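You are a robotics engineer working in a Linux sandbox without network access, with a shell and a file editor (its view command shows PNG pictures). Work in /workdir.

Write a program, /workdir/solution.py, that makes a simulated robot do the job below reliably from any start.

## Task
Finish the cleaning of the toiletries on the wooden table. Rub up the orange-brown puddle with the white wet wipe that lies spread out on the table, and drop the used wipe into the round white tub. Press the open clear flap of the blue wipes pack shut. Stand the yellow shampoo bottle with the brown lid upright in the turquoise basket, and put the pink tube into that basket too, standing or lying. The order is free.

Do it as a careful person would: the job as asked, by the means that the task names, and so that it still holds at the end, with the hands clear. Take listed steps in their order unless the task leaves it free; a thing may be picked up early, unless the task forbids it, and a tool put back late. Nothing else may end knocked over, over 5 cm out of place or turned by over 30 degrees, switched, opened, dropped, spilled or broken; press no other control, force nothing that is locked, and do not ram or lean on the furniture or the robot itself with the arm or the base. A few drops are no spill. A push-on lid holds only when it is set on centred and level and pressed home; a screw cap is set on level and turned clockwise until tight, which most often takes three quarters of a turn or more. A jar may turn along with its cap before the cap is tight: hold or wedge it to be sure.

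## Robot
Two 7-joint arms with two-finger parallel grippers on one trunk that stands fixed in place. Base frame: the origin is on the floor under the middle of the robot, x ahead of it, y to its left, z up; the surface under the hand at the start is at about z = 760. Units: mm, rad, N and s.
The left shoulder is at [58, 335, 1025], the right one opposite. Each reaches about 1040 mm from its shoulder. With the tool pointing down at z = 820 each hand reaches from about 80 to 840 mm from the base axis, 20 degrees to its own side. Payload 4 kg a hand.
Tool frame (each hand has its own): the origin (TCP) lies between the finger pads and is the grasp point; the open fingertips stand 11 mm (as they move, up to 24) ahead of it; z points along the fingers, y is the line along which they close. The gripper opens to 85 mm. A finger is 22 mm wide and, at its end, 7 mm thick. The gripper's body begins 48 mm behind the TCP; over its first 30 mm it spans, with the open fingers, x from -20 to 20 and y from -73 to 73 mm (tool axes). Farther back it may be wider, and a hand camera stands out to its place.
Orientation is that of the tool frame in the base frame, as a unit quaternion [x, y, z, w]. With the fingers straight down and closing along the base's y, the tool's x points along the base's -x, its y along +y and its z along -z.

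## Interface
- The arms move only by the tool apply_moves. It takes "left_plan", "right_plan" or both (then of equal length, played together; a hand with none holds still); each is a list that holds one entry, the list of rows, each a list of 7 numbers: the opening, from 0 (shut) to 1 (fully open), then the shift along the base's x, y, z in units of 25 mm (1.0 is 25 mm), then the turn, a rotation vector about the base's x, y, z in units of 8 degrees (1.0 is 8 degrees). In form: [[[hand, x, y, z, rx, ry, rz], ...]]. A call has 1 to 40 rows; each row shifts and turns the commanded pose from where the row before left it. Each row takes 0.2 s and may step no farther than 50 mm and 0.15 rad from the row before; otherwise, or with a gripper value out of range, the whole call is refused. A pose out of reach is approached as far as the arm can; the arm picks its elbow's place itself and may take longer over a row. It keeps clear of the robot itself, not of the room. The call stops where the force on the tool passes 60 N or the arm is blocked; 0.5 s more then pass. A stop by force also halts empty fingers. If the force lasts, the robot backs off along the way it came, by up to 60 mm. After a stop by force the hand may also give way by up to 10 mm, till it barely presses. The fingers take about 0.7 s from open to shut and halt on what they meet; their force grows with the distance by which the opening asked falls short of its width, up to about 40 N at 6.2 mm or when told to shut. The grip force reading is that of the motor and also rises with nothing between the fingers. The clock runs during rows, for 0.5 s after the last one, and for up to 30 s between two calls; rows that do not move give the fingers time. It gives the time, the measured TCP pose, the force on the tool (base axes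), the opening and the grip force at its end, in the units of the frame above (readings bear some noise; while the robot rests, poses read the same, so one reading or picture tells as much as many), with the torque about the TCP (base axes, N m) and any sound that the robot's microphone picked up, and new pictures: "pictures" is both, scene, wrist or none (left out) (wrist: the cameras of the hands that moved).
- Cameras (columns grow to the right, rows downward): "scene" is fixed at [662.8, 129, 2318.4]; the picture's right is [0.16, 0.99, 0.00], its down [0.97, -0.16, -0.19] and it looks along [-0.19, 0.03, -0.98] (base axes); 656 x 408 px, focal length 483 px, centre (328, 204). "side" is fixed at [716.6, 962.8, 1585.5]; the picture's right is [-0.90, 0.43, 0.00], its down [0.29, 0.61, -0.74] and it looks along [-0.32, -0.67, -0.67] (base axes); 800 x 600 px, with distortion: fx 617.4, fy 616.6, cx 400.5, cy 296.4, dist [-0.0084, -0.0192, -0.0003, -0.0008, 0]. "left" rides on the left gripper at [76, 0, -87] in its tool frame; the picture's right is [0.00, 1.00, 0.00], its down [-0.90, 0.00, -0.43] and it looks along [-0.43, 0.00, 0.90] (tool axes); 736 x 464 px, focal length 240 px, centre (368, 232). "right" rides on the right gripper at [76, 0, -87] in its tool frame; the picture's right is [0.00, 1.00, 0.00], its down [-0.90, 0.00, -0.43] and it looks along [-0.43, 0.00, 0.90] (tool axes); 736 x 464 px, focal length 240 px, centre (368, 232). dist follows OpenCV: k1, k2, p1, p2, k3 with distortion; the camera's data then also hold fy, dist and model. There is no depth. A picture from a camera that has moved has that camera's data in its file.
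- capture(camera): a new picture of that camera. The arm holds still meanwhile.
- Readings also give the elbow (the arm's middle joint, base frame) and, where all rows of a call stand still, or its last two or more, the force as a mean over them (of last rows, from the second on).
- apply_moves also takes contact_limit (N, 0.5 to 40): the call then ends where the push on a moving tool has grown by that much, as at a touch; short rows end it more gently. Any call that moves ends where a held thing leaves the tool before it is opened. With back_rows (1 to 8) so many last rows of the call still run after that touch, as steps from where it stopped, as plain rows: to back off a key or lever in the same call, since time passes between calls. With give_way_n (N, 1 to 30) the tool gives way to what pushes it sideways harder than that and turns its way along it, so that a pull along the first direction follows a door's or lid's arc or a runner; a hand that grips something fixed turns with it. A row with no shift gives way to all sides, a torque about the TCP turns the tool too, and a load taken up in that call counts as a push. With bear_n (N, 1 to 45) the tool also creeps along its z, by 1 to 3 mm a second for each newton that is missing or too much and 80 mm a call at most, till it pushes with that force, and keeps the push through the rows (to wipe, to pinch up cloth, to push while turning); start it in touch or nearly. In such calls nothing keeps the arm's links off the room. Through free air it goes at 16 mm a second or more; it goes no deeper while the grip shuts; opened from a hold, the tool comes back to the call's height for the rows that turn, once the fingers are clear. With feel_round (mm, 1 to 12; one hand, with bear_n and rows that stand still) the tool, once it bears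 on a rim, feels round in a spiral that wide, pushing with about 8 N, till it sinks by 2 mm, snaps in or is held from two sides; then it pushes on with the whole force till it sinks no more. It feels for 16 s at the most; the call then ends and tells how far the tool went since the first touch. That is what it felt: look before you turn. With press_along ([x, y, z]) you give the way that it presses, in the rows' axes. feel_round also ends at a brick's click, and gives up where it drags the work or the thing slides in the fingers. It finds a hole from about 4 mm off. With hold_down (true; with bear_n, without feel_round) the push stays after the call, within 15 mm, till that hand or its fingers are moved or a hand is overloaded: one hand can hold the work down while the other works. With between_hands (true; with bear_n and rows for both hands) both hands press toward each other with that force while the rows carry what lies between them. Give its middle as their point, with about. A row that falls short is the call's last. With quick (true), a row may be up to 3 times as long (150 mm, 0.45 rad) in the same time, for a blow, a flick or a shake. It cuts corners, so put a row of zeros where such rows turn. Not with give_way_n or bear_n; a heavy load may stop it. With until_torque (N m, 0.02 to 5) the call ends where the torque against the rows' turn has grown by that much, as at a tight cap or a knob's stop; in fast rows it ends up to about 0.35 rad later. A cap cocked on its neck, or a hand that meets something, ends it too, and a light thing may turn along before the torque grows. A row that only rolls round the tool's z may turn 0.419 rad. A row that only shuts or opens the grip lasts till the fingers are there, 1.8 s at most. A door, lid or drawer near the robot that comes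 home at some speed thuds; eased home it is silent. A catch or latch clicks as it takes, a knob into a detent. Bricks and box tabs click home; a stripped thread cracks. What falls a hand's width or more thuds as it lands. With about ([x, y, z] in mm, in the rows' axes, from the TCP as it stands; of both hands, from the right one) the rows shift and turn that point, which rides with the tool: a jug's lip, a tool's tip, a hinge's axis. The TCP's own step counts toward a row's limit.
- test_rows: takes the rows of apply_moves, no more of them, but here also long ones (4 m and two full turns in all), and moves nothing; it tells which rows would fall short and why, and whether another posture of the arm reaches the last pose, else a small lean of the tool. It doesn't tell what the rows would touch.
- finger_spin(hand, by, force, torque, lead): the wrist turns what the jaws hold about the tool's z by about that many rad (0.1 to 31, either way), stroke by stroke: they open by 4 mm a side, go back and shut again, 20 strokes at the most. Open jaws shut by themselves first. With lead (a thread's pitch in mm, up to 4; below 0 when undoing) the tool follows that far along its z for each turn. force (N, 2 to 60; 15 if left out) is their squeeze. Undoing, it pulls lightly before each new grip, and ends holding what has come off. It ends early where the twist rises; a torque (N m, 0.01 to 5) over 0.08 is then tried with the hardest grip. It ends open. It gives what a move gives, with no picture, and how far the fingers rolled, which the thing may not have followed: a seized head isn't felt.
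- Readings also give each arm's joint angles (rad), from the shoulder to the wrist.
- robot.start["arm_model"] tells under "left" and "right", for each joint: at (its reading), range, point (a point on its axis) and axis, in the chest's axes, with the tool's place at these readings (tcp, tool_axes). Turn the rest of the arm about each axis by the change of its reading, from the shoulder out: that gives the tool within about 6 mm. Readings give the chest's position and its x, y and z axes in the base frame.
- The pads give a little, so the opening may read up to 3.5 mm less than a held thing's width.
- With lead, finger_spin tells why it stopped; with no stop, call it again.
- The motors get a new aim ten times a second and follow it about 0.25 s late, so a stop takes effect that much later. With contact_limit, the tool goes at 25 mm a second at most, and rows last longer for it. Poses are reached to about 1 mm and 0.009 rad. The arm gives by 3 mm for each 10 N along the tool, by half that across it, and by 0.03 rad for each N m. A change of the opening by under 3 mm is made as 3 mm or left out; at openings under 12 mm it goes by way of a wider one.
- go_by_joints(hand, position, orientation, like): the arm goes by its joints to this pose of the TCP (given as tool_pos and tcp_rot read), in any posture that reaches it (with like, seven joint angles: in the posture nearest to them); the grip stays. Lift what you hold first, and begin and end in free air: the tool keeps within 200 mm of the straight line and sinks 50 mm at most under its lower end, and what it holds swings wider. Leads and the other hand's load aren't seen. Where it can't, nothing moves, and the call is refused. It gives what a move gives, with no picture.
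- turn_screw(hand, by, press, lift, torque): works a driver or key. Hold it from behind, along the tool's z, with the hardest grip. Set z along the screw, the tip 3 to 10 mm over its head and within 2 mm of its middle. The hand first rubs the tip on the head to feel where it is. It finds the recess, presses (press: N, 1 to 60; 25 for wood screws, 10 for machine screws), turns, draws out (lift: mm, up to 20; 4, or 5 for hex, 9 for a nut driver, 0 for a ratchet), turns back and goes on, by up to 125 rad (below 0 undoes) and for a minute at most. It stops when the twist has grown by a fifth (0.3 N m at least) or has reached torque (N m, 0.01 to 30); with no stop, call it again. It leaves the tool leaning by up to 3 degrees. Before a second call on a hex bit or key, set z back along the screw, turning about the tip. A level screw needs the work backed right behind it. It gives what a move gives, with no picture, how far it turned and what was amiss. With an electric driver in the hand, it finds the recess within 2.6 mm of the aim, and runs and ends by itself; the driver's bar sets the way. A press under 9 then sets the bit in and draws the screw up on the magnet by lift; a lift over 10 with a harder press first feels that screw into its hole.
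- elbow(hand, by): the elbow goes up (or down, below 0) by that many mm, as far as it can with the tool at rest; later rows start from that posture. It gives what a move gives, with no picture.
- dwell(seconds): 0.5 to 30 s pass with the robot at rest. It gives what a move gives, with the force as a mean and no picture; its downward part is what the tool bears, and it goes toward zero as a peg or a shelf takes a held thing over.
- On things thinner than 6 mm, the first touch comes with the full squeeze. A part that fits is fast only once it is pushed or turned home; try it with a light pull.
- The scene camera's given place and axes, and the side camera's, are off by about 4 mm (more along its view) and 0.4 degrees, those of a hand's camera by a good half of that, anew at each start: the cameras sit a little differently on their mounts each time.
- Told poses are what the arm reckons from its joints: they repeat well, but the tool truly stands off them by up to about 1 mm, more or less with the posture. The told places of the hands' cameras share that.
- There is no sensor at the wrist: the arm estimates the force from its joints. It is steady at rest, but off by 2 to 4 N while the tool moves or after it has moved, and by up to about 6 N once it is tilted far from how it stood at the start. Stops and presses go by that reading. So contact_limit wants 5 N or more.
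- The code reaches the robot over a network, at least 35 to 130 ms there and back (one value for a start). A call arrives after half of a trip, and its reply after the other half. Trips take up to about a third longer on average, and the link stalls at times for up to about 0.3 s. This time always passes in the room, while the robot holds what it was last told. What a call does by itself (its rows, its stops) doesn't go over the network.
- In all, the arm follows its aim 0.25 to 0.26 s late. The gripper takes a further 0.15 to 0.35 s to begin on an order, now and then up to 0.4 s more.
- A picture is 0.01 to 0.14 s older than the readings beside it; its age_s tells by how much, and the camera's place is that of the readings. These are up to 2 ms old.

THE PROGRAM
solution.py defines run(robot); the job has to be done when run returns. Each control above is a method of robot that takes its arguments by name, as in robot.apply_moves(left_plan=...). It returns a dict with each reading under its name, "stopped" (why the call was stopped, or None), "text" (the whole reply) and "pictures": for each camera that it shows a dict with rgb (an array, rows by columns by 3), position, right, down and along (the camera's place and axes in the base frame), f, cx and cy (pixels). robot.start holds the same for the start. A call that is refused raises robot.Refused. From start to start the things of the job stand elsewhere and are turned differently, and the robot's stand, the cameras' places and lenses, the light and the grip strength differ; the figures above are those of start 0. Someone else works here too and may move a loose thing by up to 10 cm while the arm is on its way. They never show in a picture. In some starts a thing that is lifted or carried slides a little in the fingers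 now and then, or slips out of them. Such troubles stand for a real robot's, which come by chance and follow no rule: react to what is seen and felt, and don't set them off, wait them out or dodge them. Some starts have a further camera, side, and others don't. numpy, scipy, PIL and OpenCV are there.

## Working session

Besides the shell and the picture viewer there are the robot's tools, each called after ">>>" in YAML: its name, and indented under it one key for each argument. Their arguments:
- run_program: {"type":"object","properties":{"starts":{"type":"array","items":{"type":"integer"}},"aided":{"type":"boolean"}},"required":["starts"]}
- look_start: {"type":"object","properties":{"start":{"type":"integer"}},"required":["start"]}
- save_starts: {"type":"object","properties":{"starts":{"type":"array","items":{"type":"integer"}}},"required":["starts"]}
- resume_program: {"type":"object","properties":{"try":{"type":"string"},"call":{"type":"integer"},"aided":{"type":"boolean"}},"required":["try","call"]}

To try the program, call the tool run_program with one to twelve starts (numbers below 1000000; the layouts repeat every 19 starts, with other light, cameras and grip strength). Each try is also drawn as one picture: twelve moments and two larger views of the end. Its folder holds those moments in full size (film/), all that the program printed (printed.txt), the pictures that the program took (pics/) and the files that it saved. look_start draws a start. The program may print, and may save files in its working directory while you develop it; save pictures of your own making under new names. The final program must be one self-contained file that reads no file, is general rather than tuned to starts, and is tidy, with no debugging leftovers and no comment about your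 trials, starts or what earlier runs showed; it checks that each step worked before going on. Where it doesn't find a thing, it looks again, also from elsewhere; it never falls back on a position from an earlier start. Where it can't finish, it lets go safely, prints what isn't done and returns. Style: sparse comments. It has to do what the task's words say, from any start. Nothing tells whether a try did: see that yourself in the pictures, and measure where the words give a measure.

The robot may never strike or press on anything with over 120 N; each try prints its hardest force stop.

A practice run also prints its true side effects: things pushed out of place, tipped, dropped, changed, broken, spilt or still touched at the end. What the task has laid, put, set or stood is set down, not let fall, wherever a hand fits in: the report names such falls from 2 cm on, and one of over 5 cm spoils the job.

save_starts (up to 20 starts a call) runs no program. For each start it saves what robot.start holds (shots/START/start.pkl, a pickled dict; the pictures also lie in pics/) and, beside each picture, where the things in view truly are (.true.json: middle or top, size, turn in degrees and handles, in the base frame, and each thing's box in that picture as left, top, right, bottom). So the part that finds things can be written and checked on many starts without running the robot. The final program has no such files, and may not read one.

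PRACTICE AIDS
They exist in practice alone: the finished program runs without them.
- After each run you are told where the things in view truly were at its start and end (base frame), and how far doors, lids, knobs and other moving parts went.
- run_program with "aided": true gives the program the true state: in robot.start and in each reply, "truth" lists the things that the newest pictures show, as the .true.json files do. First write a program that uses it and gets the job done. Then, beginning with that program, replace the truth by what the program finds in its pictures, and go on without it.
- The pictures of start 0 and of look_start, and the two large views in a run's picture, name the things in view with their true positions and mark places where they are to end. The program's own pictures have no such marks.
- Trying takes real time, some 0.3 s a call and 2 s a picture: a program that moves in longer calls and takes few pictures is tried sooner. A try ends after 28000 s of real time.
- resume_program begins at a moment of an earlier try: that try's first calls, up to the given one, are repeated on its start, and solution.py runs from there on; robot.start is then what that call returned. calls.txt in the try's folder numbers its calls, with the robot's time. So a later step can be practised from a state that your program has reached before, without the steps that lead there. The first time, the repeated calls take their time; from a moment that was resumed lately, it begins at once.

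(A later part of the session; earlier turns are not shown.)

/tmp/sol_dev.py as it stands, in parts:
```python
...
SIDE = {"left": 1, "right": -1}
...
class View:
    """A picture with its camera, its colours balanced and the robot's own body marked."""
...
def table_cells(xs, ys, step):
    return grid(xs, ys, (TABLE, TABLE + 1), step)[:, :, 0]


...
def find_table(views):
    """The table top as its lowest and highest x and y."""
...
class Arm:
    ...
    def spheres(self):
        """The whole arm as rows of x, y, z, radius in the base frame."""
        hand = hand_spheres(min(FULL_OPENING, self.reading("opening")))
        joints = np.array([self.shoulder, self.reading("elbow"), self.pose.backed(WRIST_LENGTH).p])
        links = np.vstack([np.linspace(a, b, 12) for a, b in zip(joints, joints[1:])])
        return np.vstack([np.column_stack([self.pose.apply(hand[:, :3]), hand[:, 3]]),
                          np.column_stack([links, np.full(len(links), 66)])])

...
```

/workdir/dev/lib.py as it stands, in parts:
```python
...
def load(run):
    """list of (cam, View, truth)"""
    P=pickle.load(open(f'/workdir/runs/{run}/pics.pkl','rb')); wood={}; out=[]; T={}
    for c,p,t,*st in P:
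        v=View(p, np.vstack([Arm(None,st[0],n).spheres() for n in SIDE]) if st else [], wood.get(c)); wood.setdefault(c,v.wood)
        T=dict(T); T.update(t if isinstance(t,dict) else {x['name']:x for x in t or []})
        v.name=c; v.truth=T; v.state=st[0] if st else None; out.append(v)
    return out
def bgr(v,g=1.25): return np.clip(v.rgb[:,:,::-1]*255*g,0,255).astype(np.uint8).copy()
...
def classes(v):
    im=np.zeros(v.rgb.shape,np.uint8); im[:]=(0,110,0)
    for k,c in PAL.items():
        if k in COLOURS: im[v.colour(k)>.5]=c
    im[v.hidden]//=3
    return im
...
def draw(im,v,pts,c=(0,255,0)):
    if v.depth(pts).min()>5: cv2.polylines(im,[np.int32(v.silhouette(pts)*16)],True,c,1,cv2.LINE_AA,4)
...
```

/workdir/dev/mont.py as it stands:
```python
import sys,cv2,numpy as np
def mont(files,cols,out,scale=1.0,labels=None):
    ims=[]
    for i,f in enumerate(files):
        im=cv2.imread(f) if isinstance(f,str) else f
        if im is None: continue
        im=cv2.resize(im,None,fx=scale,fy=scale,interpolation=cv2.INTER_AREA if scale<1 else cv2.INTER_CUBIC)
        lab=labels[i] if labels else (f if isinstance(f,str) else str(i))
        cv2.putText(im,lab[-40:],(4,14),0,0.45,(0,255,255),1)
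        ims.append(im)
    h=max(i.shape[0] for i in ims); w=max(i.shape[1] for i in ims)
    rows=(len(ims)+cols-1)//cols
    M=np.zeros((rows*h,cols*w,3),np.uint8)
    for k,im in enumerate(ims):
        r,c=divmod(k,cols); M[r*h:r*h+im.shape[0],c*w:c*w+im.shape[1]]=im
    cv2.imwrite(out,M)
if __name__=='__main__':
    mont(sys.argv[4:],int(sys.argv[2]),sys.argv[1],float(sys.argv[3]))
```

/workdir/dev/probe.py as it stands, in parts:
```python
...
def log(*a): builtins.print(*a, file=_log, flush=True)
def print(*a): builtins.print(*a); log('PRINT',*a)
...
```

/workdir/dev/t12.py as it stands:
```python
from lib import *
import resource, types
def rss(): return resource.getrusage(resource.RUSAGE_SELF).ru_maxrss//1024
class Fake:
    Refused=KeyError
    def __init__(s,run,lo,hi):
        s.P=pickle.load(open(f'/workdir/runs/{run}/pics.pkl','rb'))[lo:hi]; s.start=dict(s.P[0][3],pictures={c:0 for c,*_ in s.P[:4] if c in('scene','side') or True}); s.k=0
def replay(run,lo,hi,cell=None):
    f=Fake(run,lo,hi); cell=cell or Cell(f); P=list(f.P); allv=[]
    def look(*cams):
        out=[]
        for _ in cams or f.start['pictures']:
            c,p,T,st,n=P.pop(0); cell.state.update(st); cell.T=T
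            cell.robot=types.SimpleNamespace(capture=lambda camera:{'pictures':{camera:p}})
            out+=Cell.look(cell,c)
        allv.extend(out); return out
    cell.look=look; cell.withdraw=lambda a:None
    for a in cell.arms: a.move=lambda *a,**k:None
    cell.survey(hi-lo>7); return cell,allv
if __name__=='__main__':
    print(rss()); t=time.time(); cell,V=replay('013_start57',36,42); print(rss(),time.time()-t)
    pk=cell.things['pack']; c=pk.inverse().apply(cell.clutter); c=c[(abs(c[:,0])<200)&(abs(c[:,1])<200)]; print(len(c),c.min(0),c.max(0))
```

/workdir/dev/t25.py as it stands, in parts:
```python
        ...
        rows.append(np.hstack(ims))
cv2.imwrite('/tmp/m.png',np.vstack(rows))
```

>>> run_program:
  starts: [86,87,88,89,90,91]
  aided: true

```text
start 86: the program ran to its end; ended at 641 s after 338 calls; force stops 1, the hardest at 60 N; side effects: none; picture: runs/018_start86/film.png
truly, at the start (base frame, mm): wet wipe middle [421.0, 25.0, 761.0], its own corners [[501.0, 91.0, 760.0], [323.0, 61.0, 760.0], [330.0, 24.0, 761.0], [507.0, 54.0, 761.0]], 66% lying open; waste tub middle [342.0, 377.0, 813.0], turned -72.0 degrees; wipes pack flap middle [484.0, -246.0, 823.0], turned to 120.0 degrees (shut 0.0, open 176.0); shampoo bottle middle [618.0, 58.0, 833.0], turned -41.0 degrees; basket top [680.0, 438.0, 764.0], turned -158.0 degrees; face wash tube middle [904.0, 272.0, 833.0], turned -82.0 degrees; plastic basket middle [680.0, 438.0, 800.0], turned -158.0 degrees; shampoo bottle lid middle [618.0, 58.0, 915.0], turned to -0.0 degrees (shut 0.0, open 150.0); wipes pack middle [477.0, -204.0, 778.0], turned -170.0 degrees
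truly, at the end (base frame, mm): wet wipe middle [350.0, 372.0, 776.0], its own corners [[343.0, 387.0, 766.0], [338.0, 390.0, 765.0], [350.0, 387.0, 771.0], [337.0, 399.0, 805.0]], 9% lying open; waste tub middle [341.0, 378.0, 813.0], turned -72.0 degrees; wipes pack flap middle [477.0, -203.0, 797.0], turned to -0.0 degrees (shut 0.0, open 176.0); shampoo bottle middle [631.0, 416.0, 836.0], turned -59.0 degrees; basket top [680.0, 438.0, 764.0], turned -158.0 degrees; face wash tube middle [724.0, 454.0, 836.0], turned 8.0 degrees; plastic basket middle [680.0, 438.0, 800.0], turned -158.0 degrees; shampoo bottle lid middle [631.0, 416.0, 918.0], turned to -0.0 degrees (shut 0.0, open 150.0); wipes pack middle [477.0, -204.0, 778.0], turned -170.0 degrees; tube cap middle [724.0, 454.0, 774.0], turned 8.0 degrees
truly, parts that move: wipes pack flap turns from 0 (shut) to 176 (open) degrees: 120 at the start, -0 to 120 on the way, -0 at the end; shampoo bottle lid turns from 0 (shut) to 150 (open) degrees: -0 at the start, -0 to -0 on the way, -0 at the end; body wash bottle lid turns from 0 (shut) to 150 (open) degrees: -0 at the start, -0 to -0 on the way, -0 at the end; soap pump slides from 0 (shut) to 13 (open) mm: -0 at the start, -0 to -0 on the way, -0 at the end
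Looking again: the tube has been moved.
Looking again: the bottle has been moved.
Looking again: the pack has been moved.
Looking again: the wipe has been moved.
Looking again: the wipe is not in the fingers.

start 87: the program ran to its end; ended at 628 s after 335 calls; force stops 0; side effects: none; picture: runs/018_start87/film.png
truly, at the start (base frame, mm): wet wipe middle [421.0, -75.0, 761.0], its own corners [[501.0, -9.0, 760.0], [323.0, -39.0, 760.0], [330.0, -76.0, 761.0], [507.0, -46.0, 761.0]], 66% lying open; waste tub middle [538.0, 446.0, 813.0], turned 55.0 degrees; wipes pack flap middle [484.0, -346.0, 823.0], turned to 120.0 degrees (shut 0.0, open 176.0); shampoo bottle middle [603.0, -150.0, 833.0], turned -4.0 degrees; basket top [686.0, 202.0, 764.0], turned -18.0 degrees; face wash tube middle [903.0, 172.0, 833.0], turned -82.0 degrees; plastic basket middle [686.0, 202.0, 800.0], turned -18.0 degrees; shampoo bottle lid middle [603.0, -150.0, 915.0], turned to -0.0 degrees (shut 0.0, open 150.0)
truly, at the end (base frame, mm): wet wipe middle [539.0, 452.0, 775.0], its own corners [[579.0, 475.0, 799.0], [532.0, 477.0, 764.0], [530.0, 451.0, 765.0], [580.0, 476.0, 806.0]], 19% lying open; waste tub middle [538.0, 446.0, 813.0], turned 56.0 degrees; wipes pack flap middle [477.0, -303.0, 797.0], turned to -0.0 degrees (shut 0.0, open 176.0); shampoo bottle middle [658.0, 212.0, 836.0], turned 13.0 degrees; basket top [686.0, 202.0, 764.0], turned -18.0 degrees; face wash tube middle [739.0, 191.0, 836.0], turned -66.0 degrees; plastic basket middle [686.0, 202.0, 800.0], turned -18.0 degrees; shampoo bottle lid middle [658.0, 212.0, 918.0], turned to -0.0 degrees (shut 0.0, open 150.0); wipes pack middle [477.0, -303.0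, 778.0], turned -170.0 degrees; tube cap middle [739.0, 191.0, 774.0], turned -66.0 degrees; sponge middle [600.0, 620.0, 776.0]
truly, parts that move: wipes pack flap turns from 0 (shut) to 176 (open) degrees: 120 at the start, -0 to 120 on the way, -0 at the end; shampoo bottle lid turns from 0 (shut) to 150 (open) degrees: -0 at the start, -0 to -0 on the way, -0 at the end; soap pump slides from 0 (shut) to 13 (open) mm: -0 at the start, -0 to -0 on the way, -0 at the end; body wash bottle lid turns from 0 (shut) to 150 (open) degrees: -0 at the start, -0 to -0 on the way, -0 at the end
Looking again: the tube has been moved.
Looking again: the bottle has been moved.
Looking again: the pack has been moved.
Looking again: the wipe has been moved.
Looking again: the wipe is not in the fingers.

start 88: the program ran to its end; ended at 787 s after 382 calls; force stops 0; side effects: none; picture: runs/018_start88/film.png
truly, at the start (base frame, mm): wet wipe middle [421.0, -25.0, 761.0], its own corners [[501.0, 41.0, 760.0], [323.0, 11.0, 760.0], [330.0, -26.0, 761.0], [507.0, 4.0, 761.0]], 66% lying open; waste tub middle [355.0, 297.0, 813.0], turned -7.0 degrees; wipes pack flap middle [484.0, -296.0, 823.0], turned to 120.0 degrees (shut 0.0, open 176.0); shampoo bottle middle [714.0, -120.0, 833.0], turned -57.0 degrees; basket top [681.0, 178.0, 764.0], turned 111.0 degrees; face wash tube middle [903.0, 222.0, 833.0], turned -82.0 degrees; plastic basket middle [681.0, 178.0, 800.0], turned 111.0 degrees; wipes pack middle [477.0, -253.0, 778.0], turned -170.0 degrees; shampoo bottle lid middle [714.0, -120.0, 915.0], turned to -0.0 degrees (shut 0.0, open 150.0)
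truly, at the end (base frame, mm): wet wipe middle [367.0, 289.0, 776.0], its own corners [[342.0, 262.0, 774.0], [333.0, 260.0, 784.0], [350.0, 288.0, 788.0], [389.0, 267.0, 776.0]], 16% lying open; waste tub middle [355.0, 297.0, 813.0], turned -7.0 degrees; wipes pack flap middle [477.0, -253.0, 797.0], turned to -0.0 degrees (shut 0.0, open 176.0); shampoo bottle middle [664.0, 229.0, 836.0], turned 11.0 degrees; basket top [681.0, 178.0, 764.0], turned 111.0 degrees; face wash tube middle [701.0, 131.0, 836.0], turned -67.0 degrees; plastic basket middle [681.0, 178.0, 800.0], turned 111.0 degrees; shampoo bottle lid middle [664.0, 229.0, 918.0], turned to -0.0 degrees (shut 0.0, open 150.0); wipes pack middle [477.0, -253.0, 778.0], turned -170.0 degrees; tube cap middle [701.0, 131.0, 774.0], turned -67.0 degrees
truly, parts that move: wipes pack flap turns from 0 (shut) to 176 (open) degrees: 120 at the start, -0 to 120 on the way, -0 at the end; shampoo bottle lid turns from 0 (shut) to 150 (open) degrees: -0 at the start, -0 to -0 on the way, -0 at the end; body wash bottle lid turns from 0 (shut) to 150 (open) degrees: -0 at the start, -0 to -0 on the way, -0 at the end
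Looking again: the tube has been moved.
Looking again: the bottle has been moved.
Looking again: the pack has been moved.
Looking again: the wipe has been moved.
Looking again: the wipe is not in the fingers.
Looking again: the wipe was not found.
Looking again: the wipe was not found.
Looking again: the wipe was not found.
Looking again: the wipe was not found.
Not done: dropping the wipe into the tub.

start 89: the program ran to its end; ended at 635 s after 324 calls; force stops 1, the hardest at 60 N; side effects: none; picture: runs/018_start89/film.png
truly, at the start (base frame, mm): wet wipe middle [371.0, -125.0, 761.0], its own corners [[451.0, -59.0, 760.0], [273.0, -89.0, 760.0], [280.0, -126.0, 761.0], [457.0, -96.0, 761.0]], 66% lying open; waste tub middle [465.0, 361.0, 813.0], turned -33.0 degrees; wipes pack flap middle [434.0, -396.0, 823.0], turned to 120.0 degrees (shut 0.0, open 176.0); shampoo bottle middle [611.0, -120.0, 833.0], turned 57.0 degrees; basket top [639.0, 65.0, 764.0], turned -169.0 degrees; face wash tube middle [854.0, 122.0, 833.0], turned -82.0 degrees; plastic basket middle [639.0, 65.0, 800.0], turned -169.0 degrees; wipes pack middle [427.0, -354.0, 778.0], turned -170.0 degrees; shampoo bottle lid middle [611.0, -120.0, 915.0], turned to -0.0 degrees (shut 0.0, open 150.0); body wash bottle lid middle [838.0, -348.0, 889.0], turned to -0.0 degrees (shut 0.0, open 150.0); bottle cap middle [840.0, -247.0, 932.0], turned -90.0 degrees; sun lotion tube middle [833.0, -454.0, 833.0], turned -98.0 degrees; body wash bottle middle [838.0, -348.0, 821.0], turned -89.0 degrees
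truly, at the end (base frame, mm): wet wipe middle [371.0, -125.0, 761.0], its own corners [[451.0, -59.0, 760.0], [273.0, -89.0, 760.0], [280.0, -126.0, 761.0], [457.0, -96.0, 761.0]], 66% lying open; waste tub middle [465.0, 361.0, 813.0], turned -33.0 degrees; wipes pack flap middle [427.0, -353.0, 797.0], turned to -0.0 degrees (shut 0.0, open 176.0); shampoo bottle middle [611.0, 58.0, 836.0], turned 61.0 degrees; basket top [639.0, 65.0, 764.0], turned -169.0 degrees; face wash tube middle [694.0, 78.0, 836.0], turned -7.0 degrees; plastic basket middle [639.0, 65.0, 800.0], turned -169.0 degrees; wipes pack middle [427.0, -354.0, 778.0], turned -170.0 degrees; shampoo bottle lid middle [611.0, 58.0, 918.0], turned to -0.0 degrees (shut 0.0, open 150.0); bottle cap middle [840.0, -247.0, 932.0], turned -90.0 degrees; sponge middle [550.0, 570.0, 776.0]; body wash bottle lid middle [838.0, -348.0, 889.0], turned to -0.0 degrees (shut 0.0, open 150.0); bottle cap middle [854.0, -159.0, 920.0], turned -88.0 degrees; tall lotion bottle middle [840.0, -247.0, 846.0], turned -90.0 degrees
truly, parts that move: wipes pack flap turns from 0 (shut) to 176 (open) degrees: 120 at the start, -0 to 120 on the way, -0 at the end; shampoo bottle lid turns from 0 (shut) to 150 (open) degrees: -0 at the start, -0 to -0 on the way, -0 at the end; body wash bottle lid turns from 0 (shut) to 150 (open) degrees: -0 at the start, -0 to -0 on the way, -0 at the end; soap pump slides from 0 (shut) to 13 (open) mm: -0 at the start, -0 to -0 on the way, -0 at the end
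Looking again: the tube has been moved.
Looking again: the bottle has been moved.
Looking again: the pack has been moved.
Looking again: no room for the hand.
Looking again: no room for the hand.
Looking again: no room for the hand.
Looking again: no room for the hand.
Looking again: no room for the hand.
Looking again: no room for the hand.
Not done: dropping the wipe into the tub.
Not done: rubbing up the puddle.

start 90: the program ran to its end; ended at 635 s after 335 calls; force stops 0; side effects: none; picture: runs/018_start90/film.png
truly, at the start (base frame, mm): wet wipe middle [371.0, -25.0, 761.0], its own corners [[451.0, 41.0, 760.0], [273.0, 11.0, 760.0], [280.0, -26.0, 761.0], [457.0, 4.0, 761.0]], 66% lying open; waste tub middle [393.0, 419.0, 813.0], turned 73.0 degrees; wipes pack flap middle [434.0, -296.0, 823.0], turned to 120.0 degrees (shut 0.0, open 176.0); shampoo bottle middle [629.0, -5.0, 833.0], turned -168.0 degrees; basket top [678.0, 317.0, 764.0], turned 108.0 degrees; face wash tube middle [854.0, 222.0, 833.0], turned -82.0 degrees; plastic basket middle [678.0, 317.0, 800.0], turned 108.0 degrees; shampoo bottle lid middle [629.0, -5.0, 915.0], turned to -0.0 degrees (shut 0.0, open 150.0); wipes pack middle [427.0, -254.0, 778.0], turned -170.0 degrees; bottle cap middle [852.0, 138.0, 924.0], turned -87.0 degrees
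truly, at the end (base frame, mm): wet wipe middle [398.0, 412.0, 776.0], its own corners [[390.0, 459.0, 764.0], [395.0, 425.0, 764.0], [388.0, 418.0, 764.0], [411.0, 426.0, 814.0]], 13% lying open; waste tub middle [393.0, 419.0, 813.0], turned 73.0 degrees; wipes pack flap middle [427.0, -253.0, 797.0], turned to -0.0 degrees (shut 0.0, open 176.0); shampoo bottle middle [663.0, 369.0, 836.0], turned -151.0 degrees; basket top [678.0, 317.0, 764.0], turned 108.0 degrees; face wash tube middle [697.0, 273.0, 836.0], turned -65.0 degrees; plastic basket middle [678.0, 317.0, 800.0], turned 108.0 degrees; shampoo bottle lid middle [663.0, 369.0, 918.0], turned to -0.0 degrees (shut 0.0, open 150.0); wipes pack middle [427.0, -254.0, 778.0], turned -170.0 degrees; tube cap middle [697.0, 273.0, 774.0], turned -65.0 degrees; body wash bottle lid middle [838.0, -248.0, 889.0], turned to -0.0 degrees (shut 0.0, open 150.0); bottle cap middle [840.0, -147.0, 932.0], turned -90.0 degrees; sun lotion tube middle [833.0, -354.0, 833.0], turned -98.0 degrees; bottle cap middle [852.0, 138.0, 924.0], turned -87.0 degrees
truly, parts that move: wipes pack flap turns from 0 (shut) to 176 (open) degrees: 120 at the start, -0 to 120 on the way, -0 at the end; shampoo bottle lid turns from 0 (shut) to 150 (open) degrees: -0 at the start, -0 to -0 on the way, -0 at the end; body wash bottle lid turns from 0 (shut) to 150 (open) degrees: -0 at the start, -0 to -0 on the way, -0 at the end; soap pump slides from 0 (shut) to 13 (open) mm: -0 at the start, -0 to -0 on the way, -0 at the end
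Looking again: the tube has been moved.
Looking again: the bottle has been moved.
Looking again: the pack has been moved.
Looking again: the wipe has been moved.
Looking again: the wipe is not in the fingers.

start 91: the program ran to its end; ended at 650 s after 337 calls; force stops 0; side effects: none; picture: runs/018_start91/film.png
truly, at the start (base frame, mm): wet wipe middle [371.0, -75.0, 761.0], its own corners [[451.0, -9.0, 760.0], [273.0, -39.0, 760.0], [280.0, -76.0, 761.0], [457.0, -46.0, 761.0]], 66% lying open; waste tub middle [403.0, 392.0, 813.0], turned 160.0 degrees; wipes pack flap middle [434.0, -346.0, 823.0], turned to 120.0 degrees (shut 0.0, open 176.0); shampoo bottle middle [615.0, -46.0, 833.0], turned -58.0 degrees; basket top [658.0, 194.0, 764.0], turned 103.0 degrees; face wash tube middle [854.0, 172.0, 833.0], turned -82.0 degrees; plastic basket middle [658.0, 194.0, 800.0], turned 103.0 degrees; shampoo bottle lid middle [615.0, -46.0, 915.0], turned to -0.0 degrees (shut 0.0, open 150.0); wipes pack middle [427.0, -304.0, 778.0], turned -170.0 degrees
truly, at the end (base frame, mm): wet wipe middle [401.0, 405.0, 773.0], its own corners [[399.0, 437.0, 764.0], [383.0, 427.0, 765.0], [384.0, 409.0, 764.0], [405.0, 425.0, 769.0]], 13% lying open; waste tub middle [403.0, 392.0, 813.0], turned 160.0 degrees; wipes pack flap middle [427.0, -303.0, 797.0], turned to -0.0 degrees (shut 0.0, open 176.0); shampoo bottle middle [650.0, 226.0, 836.0], turned -35.0 degrees; basket top [658.0, 194.0, 764.0], turned 103.0 degrees; face wash tube middle [669.0, 144.0, 836.0], turned -68.0 degrees; plastic basket middle [658.0, 194.0, 800.0], turned 103.0 degrees; shampoo bottle lid middle [650.0, 226.0, 918.0], turned to -0.0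 degrees (shut 0.0, open 150.0); wipes pack middle [427.0, -304.0, 778.0], turned -170.0 degrees; body wash bottle lid middle [838.0, -298.0, 889.0], turned to -0.0 degrees (shut 0.0, open 150.0); tube cap middle [669.0, 144.0, 774.0], turned -68.0 degrees; bottle cap middle [840.0, -197.0, 932.0], turned -90.0 degrees; sponge middle [550.0, 620.0, 776.0]; sun lotion tube middle [833.0, -404.0, 833.0], turned -98.0 degrees
truly, parts that move: wipes pack flap turns from 0 (shut) to 176 (open) degrees: 120 at the start, -0 to 120 on the way, -0 at the end; shampoo bottle lid turns from 0 (shut) to 150 (open) degrees: -0 at the start, -0 to -0 on the way, -0 at the end; body wash bottle lid turns from 0 (shut) to 150 (open) degrees: -0 at the start, -0 to -0 on the way, -0 at the end; soap pump slides from 0 (shut) to 13 (open) mm: -0 at the start, -0 to -0 on the way, -0 at the end
Looking again: the tube has been moved.
Looking again: the bottle has been moved.
Looking again: the pack has been moved.
Looking again: the wipe has been moved.
Looking again: the wipe is not in the fingers.
```

```bash
cd /workdir && for s in 86 89; do echo == $s; grep -n -B7 -A4 -E "stopped in.*(60|limit|passed|force on the tool passed)" runs/018_start$s/log.txt | cut -c1-260 | head -30; done; grep -h "stopped in" runs/018_start*/log.txt | sed 's/.*stopped in row [0-9]* ([a-z ]*): //' | cut -c1-110 | sort | uniq -c; echo; grep -A14 "INJECT moved wipe" runs/018_start89/log.txt | cut -c1-150; grep -E "WIPE|PUDDLE|INJECT (moved )?wipe|STAIN" runs/018_start89/log.txt | tail -8
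```

```text
== 86
172-      TRUE wipes pack flap [484.0, -246.0, 823.0] -> [477.0, -203.0, 802.0] None None 10.1
173-   #181 t=343.0 r 8 [478, -179, 824] F [-1, -1, 3] op 0.0 q [0.5, 0.6, 0.2, 1.8, -0.2, 0.7, -0.0] stopped in row 5 (right hand): the force on the tool changed by as much as was asked; the commanded pose now lies on the row's line, as far along as the tool 
174-      TRUE wipes pack flap [477.0, -203.0, 802.0] -> [477.0, -203.0, 798.0] None None 3.1
175-   #182 t=343.9 r 1 [478, -180, 824] F [0, -1, 5] op 0.0 q [0.5, 0.6, 0.2, 1.8, -0.2, 0.7, -0.0]  
176-   #183 t=344.7 r 1 [478, -179, 824] F [-1, -2, 8] op 0.0 q [0.5, 0.6, 0.2, 1.8, -0.2, 0.7, -0.0]  
177-   #184 t=345.5 r 1 [478, -179, 823] F [-2, -2, 11] op 0.0 q [0.5, 0.6, 0.2, 1.8, -0.2, 0.7, -0.0]  
178-   #185 t=346.4 r 1 [478, -179, 822] F [-3, -2, 13] op 0.0 q [0.5, 0.6, 0.2, 1.8, -0.2, 0.7, -0.0]  
179:   #186 t=347.4 r 1 [478, -179, 821] F [-1, 0, 1] op 0.0 q [0.5, 0.6, 0.2, 1.8, -0.2, 0.7, -0.0] stopped in row 1 (right hand): the force on the tool passed its limit at 60 N (the readings are from after the stop); the commanded pose is now the measured on
180-   #187 t=349.0 r 5 [476, -179, 932] F [-1, 0, -1] op 0.0 q [0.5, 0.4, 0.2, 1.7, -0.1, 1.0, -0.1]  
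181-   #188 t=350.4 r 4 [476, -180, 1070] F [0, 1, -1] op 0.0 q [0.5, 0.3, 0.2, 1.4, -0.1, 1.4, -0.1]  
182-   #189 t=356.2 r go_by_joints [480, -330, 1090] F [-1, -2, -2] op 0.0 q [0.0, -0.1, 0.5, 2.2, -1.0, 0.8, 1.6]  
183-   #190 t=358.0 r 1 [480, -330, 1090] F [-1, -3, -1] op 85.2 q [0.0, -0.1, 0.5, 2.2, -1.0, 0.8, 1.6]  
== 89
175-   #185 t=334.6 r 5 [444, -439, 855] F [0, 2, 1] op 0.0 q [-0.0, 0.5, 0.4, 2.0, -0.2, 0.7, 0.7]  
176-   #186 t=338.0 r 14 [425, -330, 832] F [0, 1, 1] op 0.0 q [0.2, 0.5, 0.3, 2.1, -0.3, 0.6, 0.4]  
177-      TRUE wipes pack flap [434.0, -396.0, 823.0] -> [427.0, -353.0, 802.0] None None 10.2
178-   #187 t=339.7 r 8 [426, -330, 824] F [-1, 0, 3] op 0.0 q [0.2, 0.5, 0.3, 2.1, -0.3, 0.6, 0.5] stopped in row 5 (right hand): the force on the tool changed by as much as was asked; the commanded pose now lies on the row's line, as far along as the tool go
179-      TRUE wipes pack flap [427.0, -353.0, 802.0] -> [427.0, -353.0, 798.0] None None 3.0
180-   #188 t=340.4 r 1 [426, -330, 824] F [-1, 2, 6] op 0.0 q [0.2, 0.5, 0.3, 2.1, -0.3, 0.6, 0.5]  
181-   #189 t=341.2 r 1 [426, -330, 822] F [-2, 1, 9] op 0.0 q [0.2, 0.5, 0.3, 2.1, -0.3, 0.6, 0.5]  
182:   #190 t=342.2 r 1 [426, -330, 821] F [0, 1, 2] op 0.0 q [0.2, 0.5, 0.3, 2.1, -0.3, 0.6, 0.5] stopped in row 1 (right hand): the force on the tool passed its limit at 60 N (the readings are from after the stop); the commanded pose is now the measured one 
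183-   #191 t=344.5 r 5 [424, -330, 930] F [0, 1, 1] op 0.0 q [0.3, 0.3, 0.4, 2.0, -0.1, 0.9, 0.3]  
184-   #192 t=345.9 r 4 [424, -331, 1070] F [0, 0, 0] op 0.0 q [0.4, 0.1, 0.4, 1.6, -0.1, 1.4, 0.2]  
185-   #193 t=350.6 r go_by_joints [480, -330, 1090] F [0, -1, 0] op 0.0 q [0.1, -0.1, 0.6, 2.2, -1.0, 0.7, 1.6]  
186-   #194 t=352.2 r 1 [480, -330, 1090] F [0, -1, 0] op 85.3 q [0.1, -0.1, 0.6, 2.2, -1.0, 0.7, 1.6]  
     44 the force on the tool changed by as much as was asked; the commanded pose now lies on the row's line, as far a
      2 the force on the tool passed its limit at 60 N (the readings are from after the stop); the commanded pose is n

INJECT moved wipe [-33. -41.   0.]
PRINT Looking again: no room for the hand.
   #209 t=370.8 l 5 [410, 330, 1111] F [0, 1, 3] op 85.3 q [-0.2, -0.1, -0.1, 1.8, -0.1, 1.2, 0.4]  
   #211 t=373.6 l 7 [560, 132, 1109] F [-1, -2, 1] op 85.3 q [0.3, 0.2, -0.3, 1.6, 0.5, 0.9, -0.8]  
   #213 t=377.4 l 9 [601, 397, 1110] F [-2, 0, 4] op 85.3 q [-1.0, 0.7, -1.1, 1.2, 0.0, 1.3, 1.1]  
   #215 t=379.2 l 5 [480, 330, 1089] F [0, -2, 3] op 85.3 q [-2.0, 0.4, -1.9, 2.2, -0.5, 0.5, 1.2]  
   #216 t=386.8 l go_by_joints [480, 330, 1090] F [-2, -2, 3] op 85.3 q [0.0, -0.1, 0.5, 2.2, -1.0, 0.8, 1.6]  
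   #217 t=388.6 r 5 [410, -331, 1110] F [0, 0, 1] op 85.3 q [-0.2, -0.1, -0.1, 1.8, -0.1, 1.2, 0.4]  
   #219 t=391.5 r 7 [560, -130, 1111] F [-1, -1, 0] op 85.3 q [0.3, 0.2, -0.3, 1.6, 0.5, 0.9, -0.8]  
   #221 t=394.6 r 9 [600, -401, 1110] F [1, 0, 0] op 85.3 q [-1.0, 0.7, -1.2, 1.2, 0.1, 1.3, 1.1]  
   #223 t=396.6 r 5 [480, -330, 1089] F [0, -1, 0] op 85.3 q [-2.0, 0.4, -1.9, 2.2, -0.4, 0.4, 1.0]  
   #224 t=404.7 r go_by_joints [480, -330, 1090] F [0, -2, -1] op 85.3 q [0.0, -0.1, 0.5, 2.2, -1.0, 0.8, 1.6]  
  SEE basket [639.0, 65.0, 760.0] yaw -169 tilt 0 q0.52 | true ([639.0, 65.0, 800.0], -169.0, 0) pic 108
  SEE pack [427.0, -352.0, 760.0] yaw -170 tilt 0 q0.95 | true ([427.0, -354.0, 778.0], -170.0, 0) pic 108
  SEE tub [467.0, 361.0, 760.0] yaw -1 tilt 0 q0.91 | true ([465.0, 361.0, 813.0], -33.0, 0) pic 108
  WIPE (array([891., 942., 760.]), 23859) ([371.0, -125.0, 761.0], None, None)
  PUDDLE (array([402.,  53., 760.]), 3870)
  WIPE (array([896., 936., 760.]), 21177) ([371.0, -125.0, 761.0], None, None)
  PUDDLE (array([402.,  53., 760.]), 3897)
  WIPE (array([883., 947., 760.]), 24462) ([371.0, -125.0, 761.0], None, None)
  PUDDLE (array([402.,  53., 760.]), 3915)
  WIPE (array([887., 946., 760.]), 24138) ([371.0, -125.0, 761.0], None, None)
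  PUDDLE (array([402.,  52., 760.]), 3834)
```

```bash
cd /workdir && python - <<'E'
import glob,re
for f in sorted(glob.glob('runs/01[1-8]_start*/log.txt')):
    L=[l for l in open(f) if l.startswith('   #')]
    for i,l in enumerate(L):
        if 'click' in l:
            seq=[]
            j=i
            while j>0 and re.search(r' [lr] 1 ',L[j]): j-=1
            for k in range(j,i+1):
                m=re.search(r'\[(-?\d+), (-?\d+), (-?\d+)\] F \[(-?\d+), (-?\d+), (-?\d+)\]',L[k]); seq.append(f'{m.group(3)}:{m.group(6)}')
            print(f[5:16],' '.join(seq), re.findall(r'limit at \d+ N',l))
E
grep -E "WIPE" runs/018_start89/log.txt | head -8; grep -h WIPE runs/01[3-8]_start*/log.txt | python -c "
import sys,re
import numpy as np
n=0
for l in sys.stdin:
    v=[float(x) for x in re.findall(r'-?\d+\.\d*',l)]
    if len(v)>=6:
        n+=1
        if np.hypot(v[0]-v[3],v[1]-v[4])>25: print(l.strip())
print(n)" | sort | uniq -c | tail -20
```

```text
011_start38 821:10 []
011_start39 821:13 []
011_start40 821:25 []
011_start41 823:-1 []
011_start42 821:24 []
011_start43 821:12 []
013_start57 823:0 []
013_start58 821:13 []
013_start59 823:2 []
013_start60 821:1 []
013_start61 821:1 ['limit at 84 N']
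013_start62 821:1 []
013_start63 821:26 []
013_start65 821:11 []
013_start68 820:13 []
014_start64 824:2 824:6 823:8 822:10 821:13 []
014_start66 824:1 824:4 824:7 823:11 821:11 []
014_start67 825:1 824:5 824:8 824:11 823:12 822:13 []
014_start69 821:1 []
014_start70 824:3 824:6 823:10 821:12 []
014_start71 824:3 824:6 823:10 822:12 821:12 []
014_start72 823:-1 []
014_start73 822:1 []
014_start74 823:1 []
014_start75 824:3 824:5 823:10 822:10 []
018_start86 824:3 824:5 824:8 823:11 822:13 821:1 ['limit at 60 N']
018_start87 821:1 []
018_start88 823:0 []
018_start89 824:3 824:6 822:9 821:2 ['limit at 60 N']
018_start90 824:1 824:5 824:8 823:11 821:12 []
018_start91 824:3 824:5 824:8 822:10 821:12 []
  WIPE (array([ 370., -119.,  760.]), 16578) ([371.0, -125.0, 761.0], None, None)
  WIPE (array([896., 940., 760.]), 21105) ([371.0, -125.0, 761.0], None, None)
  WIPE (array([895., 943., 760.]), 21816) ([371.0, -125.0, 761.0], None, None)
  WIPE (array([878., 949., 760.]), 30069) ([371.0, -125.0, 761.0], None, None)
  WIPE (array([898., 928., 760.]), 20232) ([371.0, -125.0, 761.0], None, None)
  WIPE (array([862., 953., 760.]), 36162) ([371.0, -125.0, 761.0], None, None)
  WIPE (array([889., 947., 760.]), 23499) ([371.0, -125.0, 761.0], None, None)
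  WIPE (array([894., 941., 760.]), 22302) ([371.0, -125.0, 761.0], None, None)
      1 309
      1 WIPE (array([862., 953., 760.]), 36162) ([371.0, -125.0, 761.0], None, None)
      1 WIPE (array([878., 949., 760.]), 30069) ([371.0, -125.0, 761.0], None, None)
      1 WIPE (array([883., 947., 760.]), 24462) ([371.0, -125.0, 761.0], None, None)
      1 WIPE (array([887., 946., 760.]), 24138) ([371.0, -125.0, 761.0], None, None)
      1 WIPE (array([889., 947., 760.]), 23499) ([371.0, -125.0, 761.0], None, None)
      1 WIPE (array([890., 940., 760.]), 24318) ([371.0, -125.0, 761.0], None, None)
      1 WIPE (array([891., 942., 760.]), 23859) ([371.0, -125.0, 761.0], None, None)
      1 WIPE (array([894., 941., 760.]), 22302) ([371.0, -125.0, 761.0], None, None)
      1 WIPE (array([895., 943., 760.]), 21816) ([371.0, -125.0, 761.0], None, None)
      1 WIPE (array([896., 936., 760.]), 21177) ([371.0, -125.0, 761.0], None, None)
      1 WIPE (array([896., 940., 760.]), 21105) ([371.0, -125.0, 761.0], None, None)
      1 WIPE (array([898., 928., 760.]), 20232) ([371.0, -125.0, 761.0], None, None)
```

```bash
cd /workdir/dev && cat > t27.py <<'E'
from t12 import *
cell,V=replay('018_start89',0,6)
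print(cell.extent)
for v in V: print(v.name, v.wood.round(2))
ims=[]
for v in V:
    im=bgr(v); draw(im,v,table_cells(*cell.extent,10).reshape(-1,3)); ims.append(np.vstack([cv2.resize(im,(560,370)),cv2.resize(classes(v),(560,370))]))
cv2.imwrite('/tmp/m.png',np.hstack([ims[0],ims[2],ims[3]]))
E
python t27.py
```

```text
[[ 196.   948. ]
 [-548.  1064.8]]Traceback (most recent call last):
  File "/workdir/dev/t27.py", line 4, in <module>
    for v in V: print(v.name, v.wood.round(2))
                      ^^^^^^
AttributeError: 'View' object has no attribute 'name'
```

View /tmp/m.png

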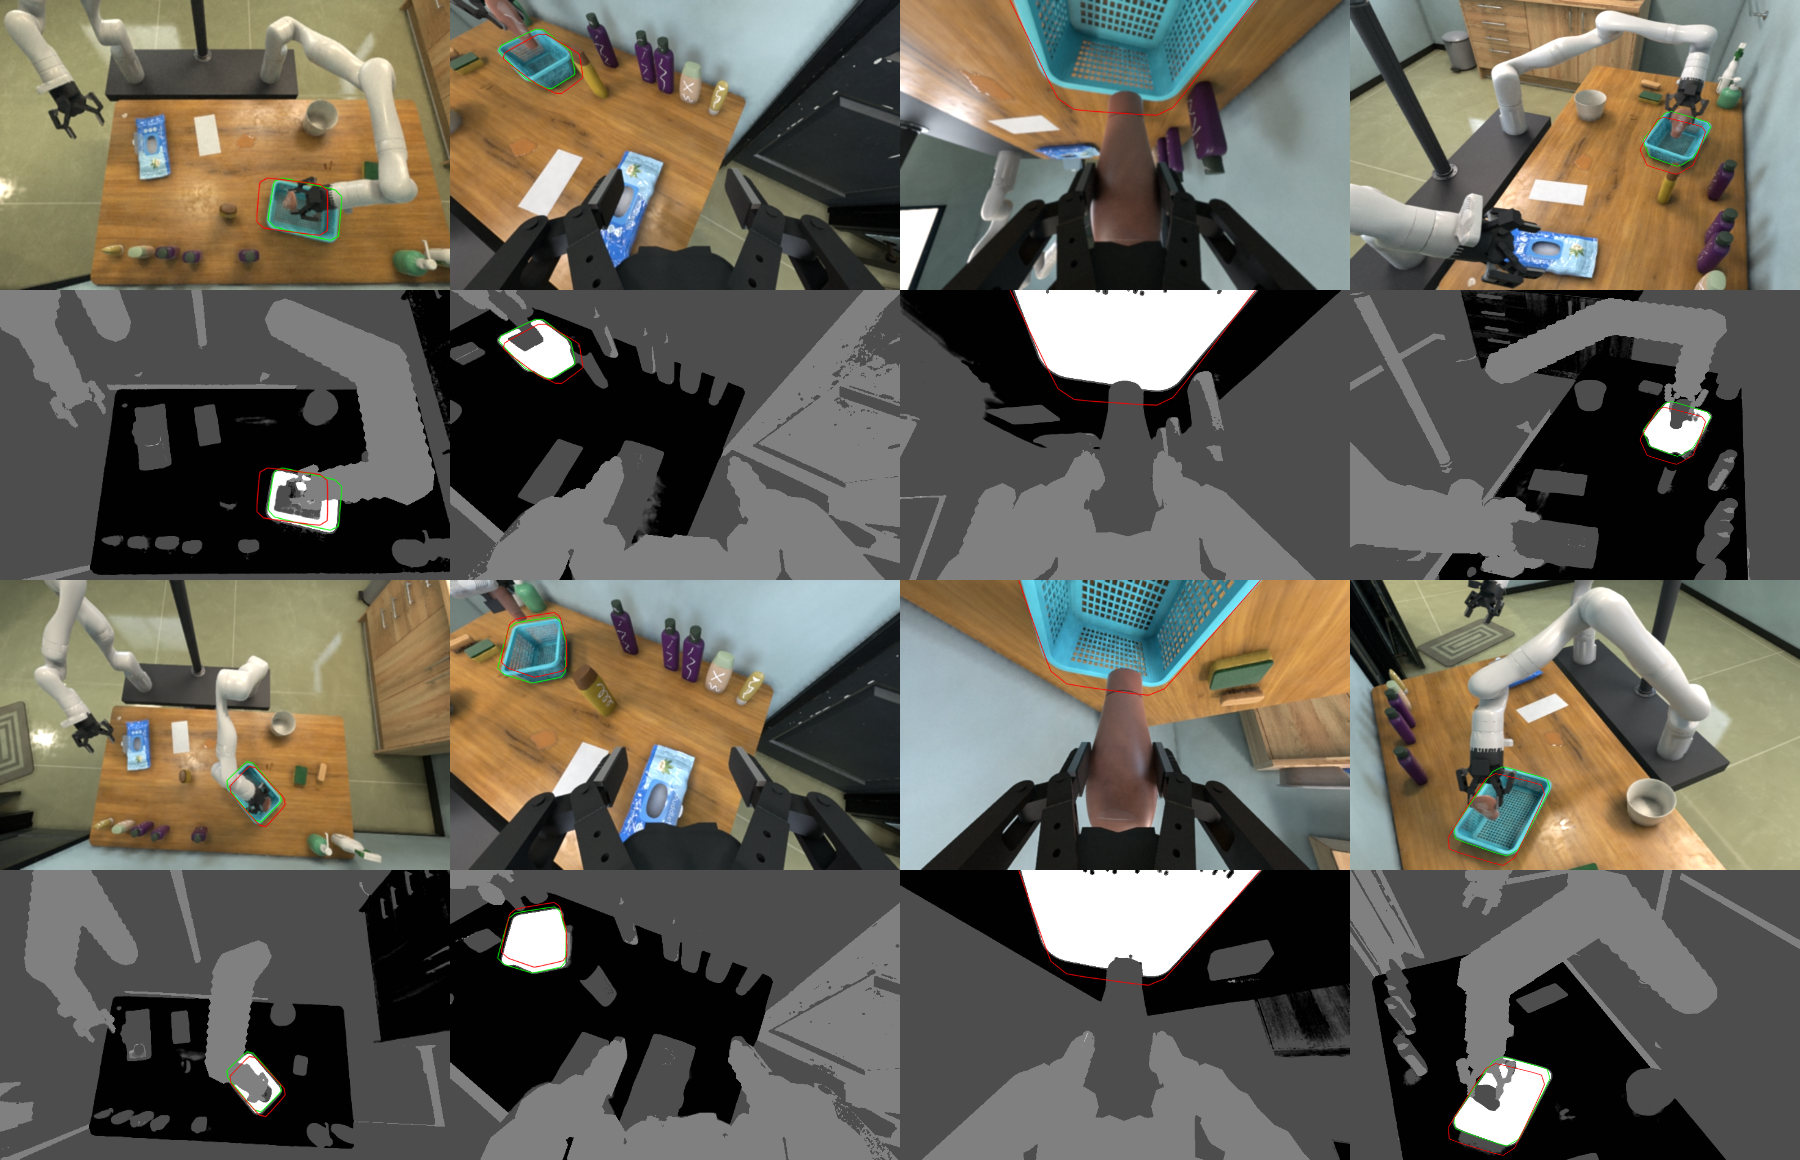

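```bash
cd /workdir/dev && sed -i '/v.wood.round/d' t27.py && python t27.py && cat > t28.py <<'E'
from lib import *
import re
for f in sorted(glob.glob('/workdir/runs/01[3-8]_start*/pics.pkl')):
    run=f.split('/')[-2]; P=pickle.load(open(f,'rb'))[:6]; n=3+any(p[0]=='side' for p in P[:4])
    pickle.dump(P[:n+2],open(f'/tmp/first_{run}.pkl','wb'))
    V=[View(p,np.vstack([Arm(None,st,a).spheres() for a in SIDE])) for c,p,T,st,k in P[:n+2]]
    w=np.array(P[0][2]['wet wipe']['centre'])
    print(run,n,(find_table(V)-w[:2,None]).round().ravel(),flush=True)
E
python t28.py
```

```text
[[ 196.   948. ]
 [-548.  1064.8]]
013_start57 4 [-171.  573. -425.  975.]
013_start58 4 [-175.  565. -423.  969.]
013_start59 4 [-175.  573. -421.  979.]
013_start60 4 [-171.  573. -421.  975.]
013_start61 4 [-171.  569. -421.  975.]
013_start62 4 [-179.  569. -421.  991.]
013_start63 4 [-175.  573. -421.  987.]
013_start65 4 [-169.  574. -423.  965.]
013_start68 4 [-169.  571. -421.  975.]
014_start64 4 [-175.  576. -421. 1011.]
014_start66 4 [-183.  565. -423.  977.]
014_start67 4 [-169.  575. -421. 1033.]
014_start69 4 [-173.  571. -427.  973.]
014_start70 4 [-171.  573. -427.  969.]
014_start71 4 [-179.  573. -423.  973.]
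014_start72 4 [-171.  577. -425.  979.]
014_start73 4 [-175.  573. -425.  975.]
014_start74 4 [-171.  577. -423.  973.]
014_start75 4 [-179.  573. -423.  977.]
015_start76 4 [-171.  577. -421.  979.]
015_start77 4 [-175.  569. -419.  977.]
015_start78 4 [-175.  577. -421.  975.]
015_start79 4 [-179.  573. -421.  979.]
015_start80 4 [-175.  573. -425.  979.]
015_start81 4 [-171.  577. -425.  983.]
016_start77 4 [-175.  569. -419.  977.]
016_start78 4 [-175.  577. -421.  975.]
016_start79 4 [-179.  573. -421.  979.]
016_start80 4 [-171.  573. -425.  979.]
016_start82 4 [-171.  573. -421.  971.]
016_start83 4 [-171.  581. -425.  979.]
017_start77 4 [-175.  569. -419.  977.]
017_start79 4 [-179.  573. -421.  979.]
017_start82 4 [-171.  573. -421.  971.]
017_start83 4 [-171.  581. -425.  979.]
017_start84 4 [-169.  571. -423.  973.]
017_start85 4 [-175.  577. -423.  985.]
018_start86 4 [-173.  575. -429.  971.]
018_start87 4 [-169.  575. -421.  971.]
018_start88 4 [-165.  579. -423.  977.]
018_start89 4 [-175.  577. -423. 1190.]
018_start90 4 [-179.  573. -419.  985.]
018_start91 4 [-171.  581. -421.  979.]
```

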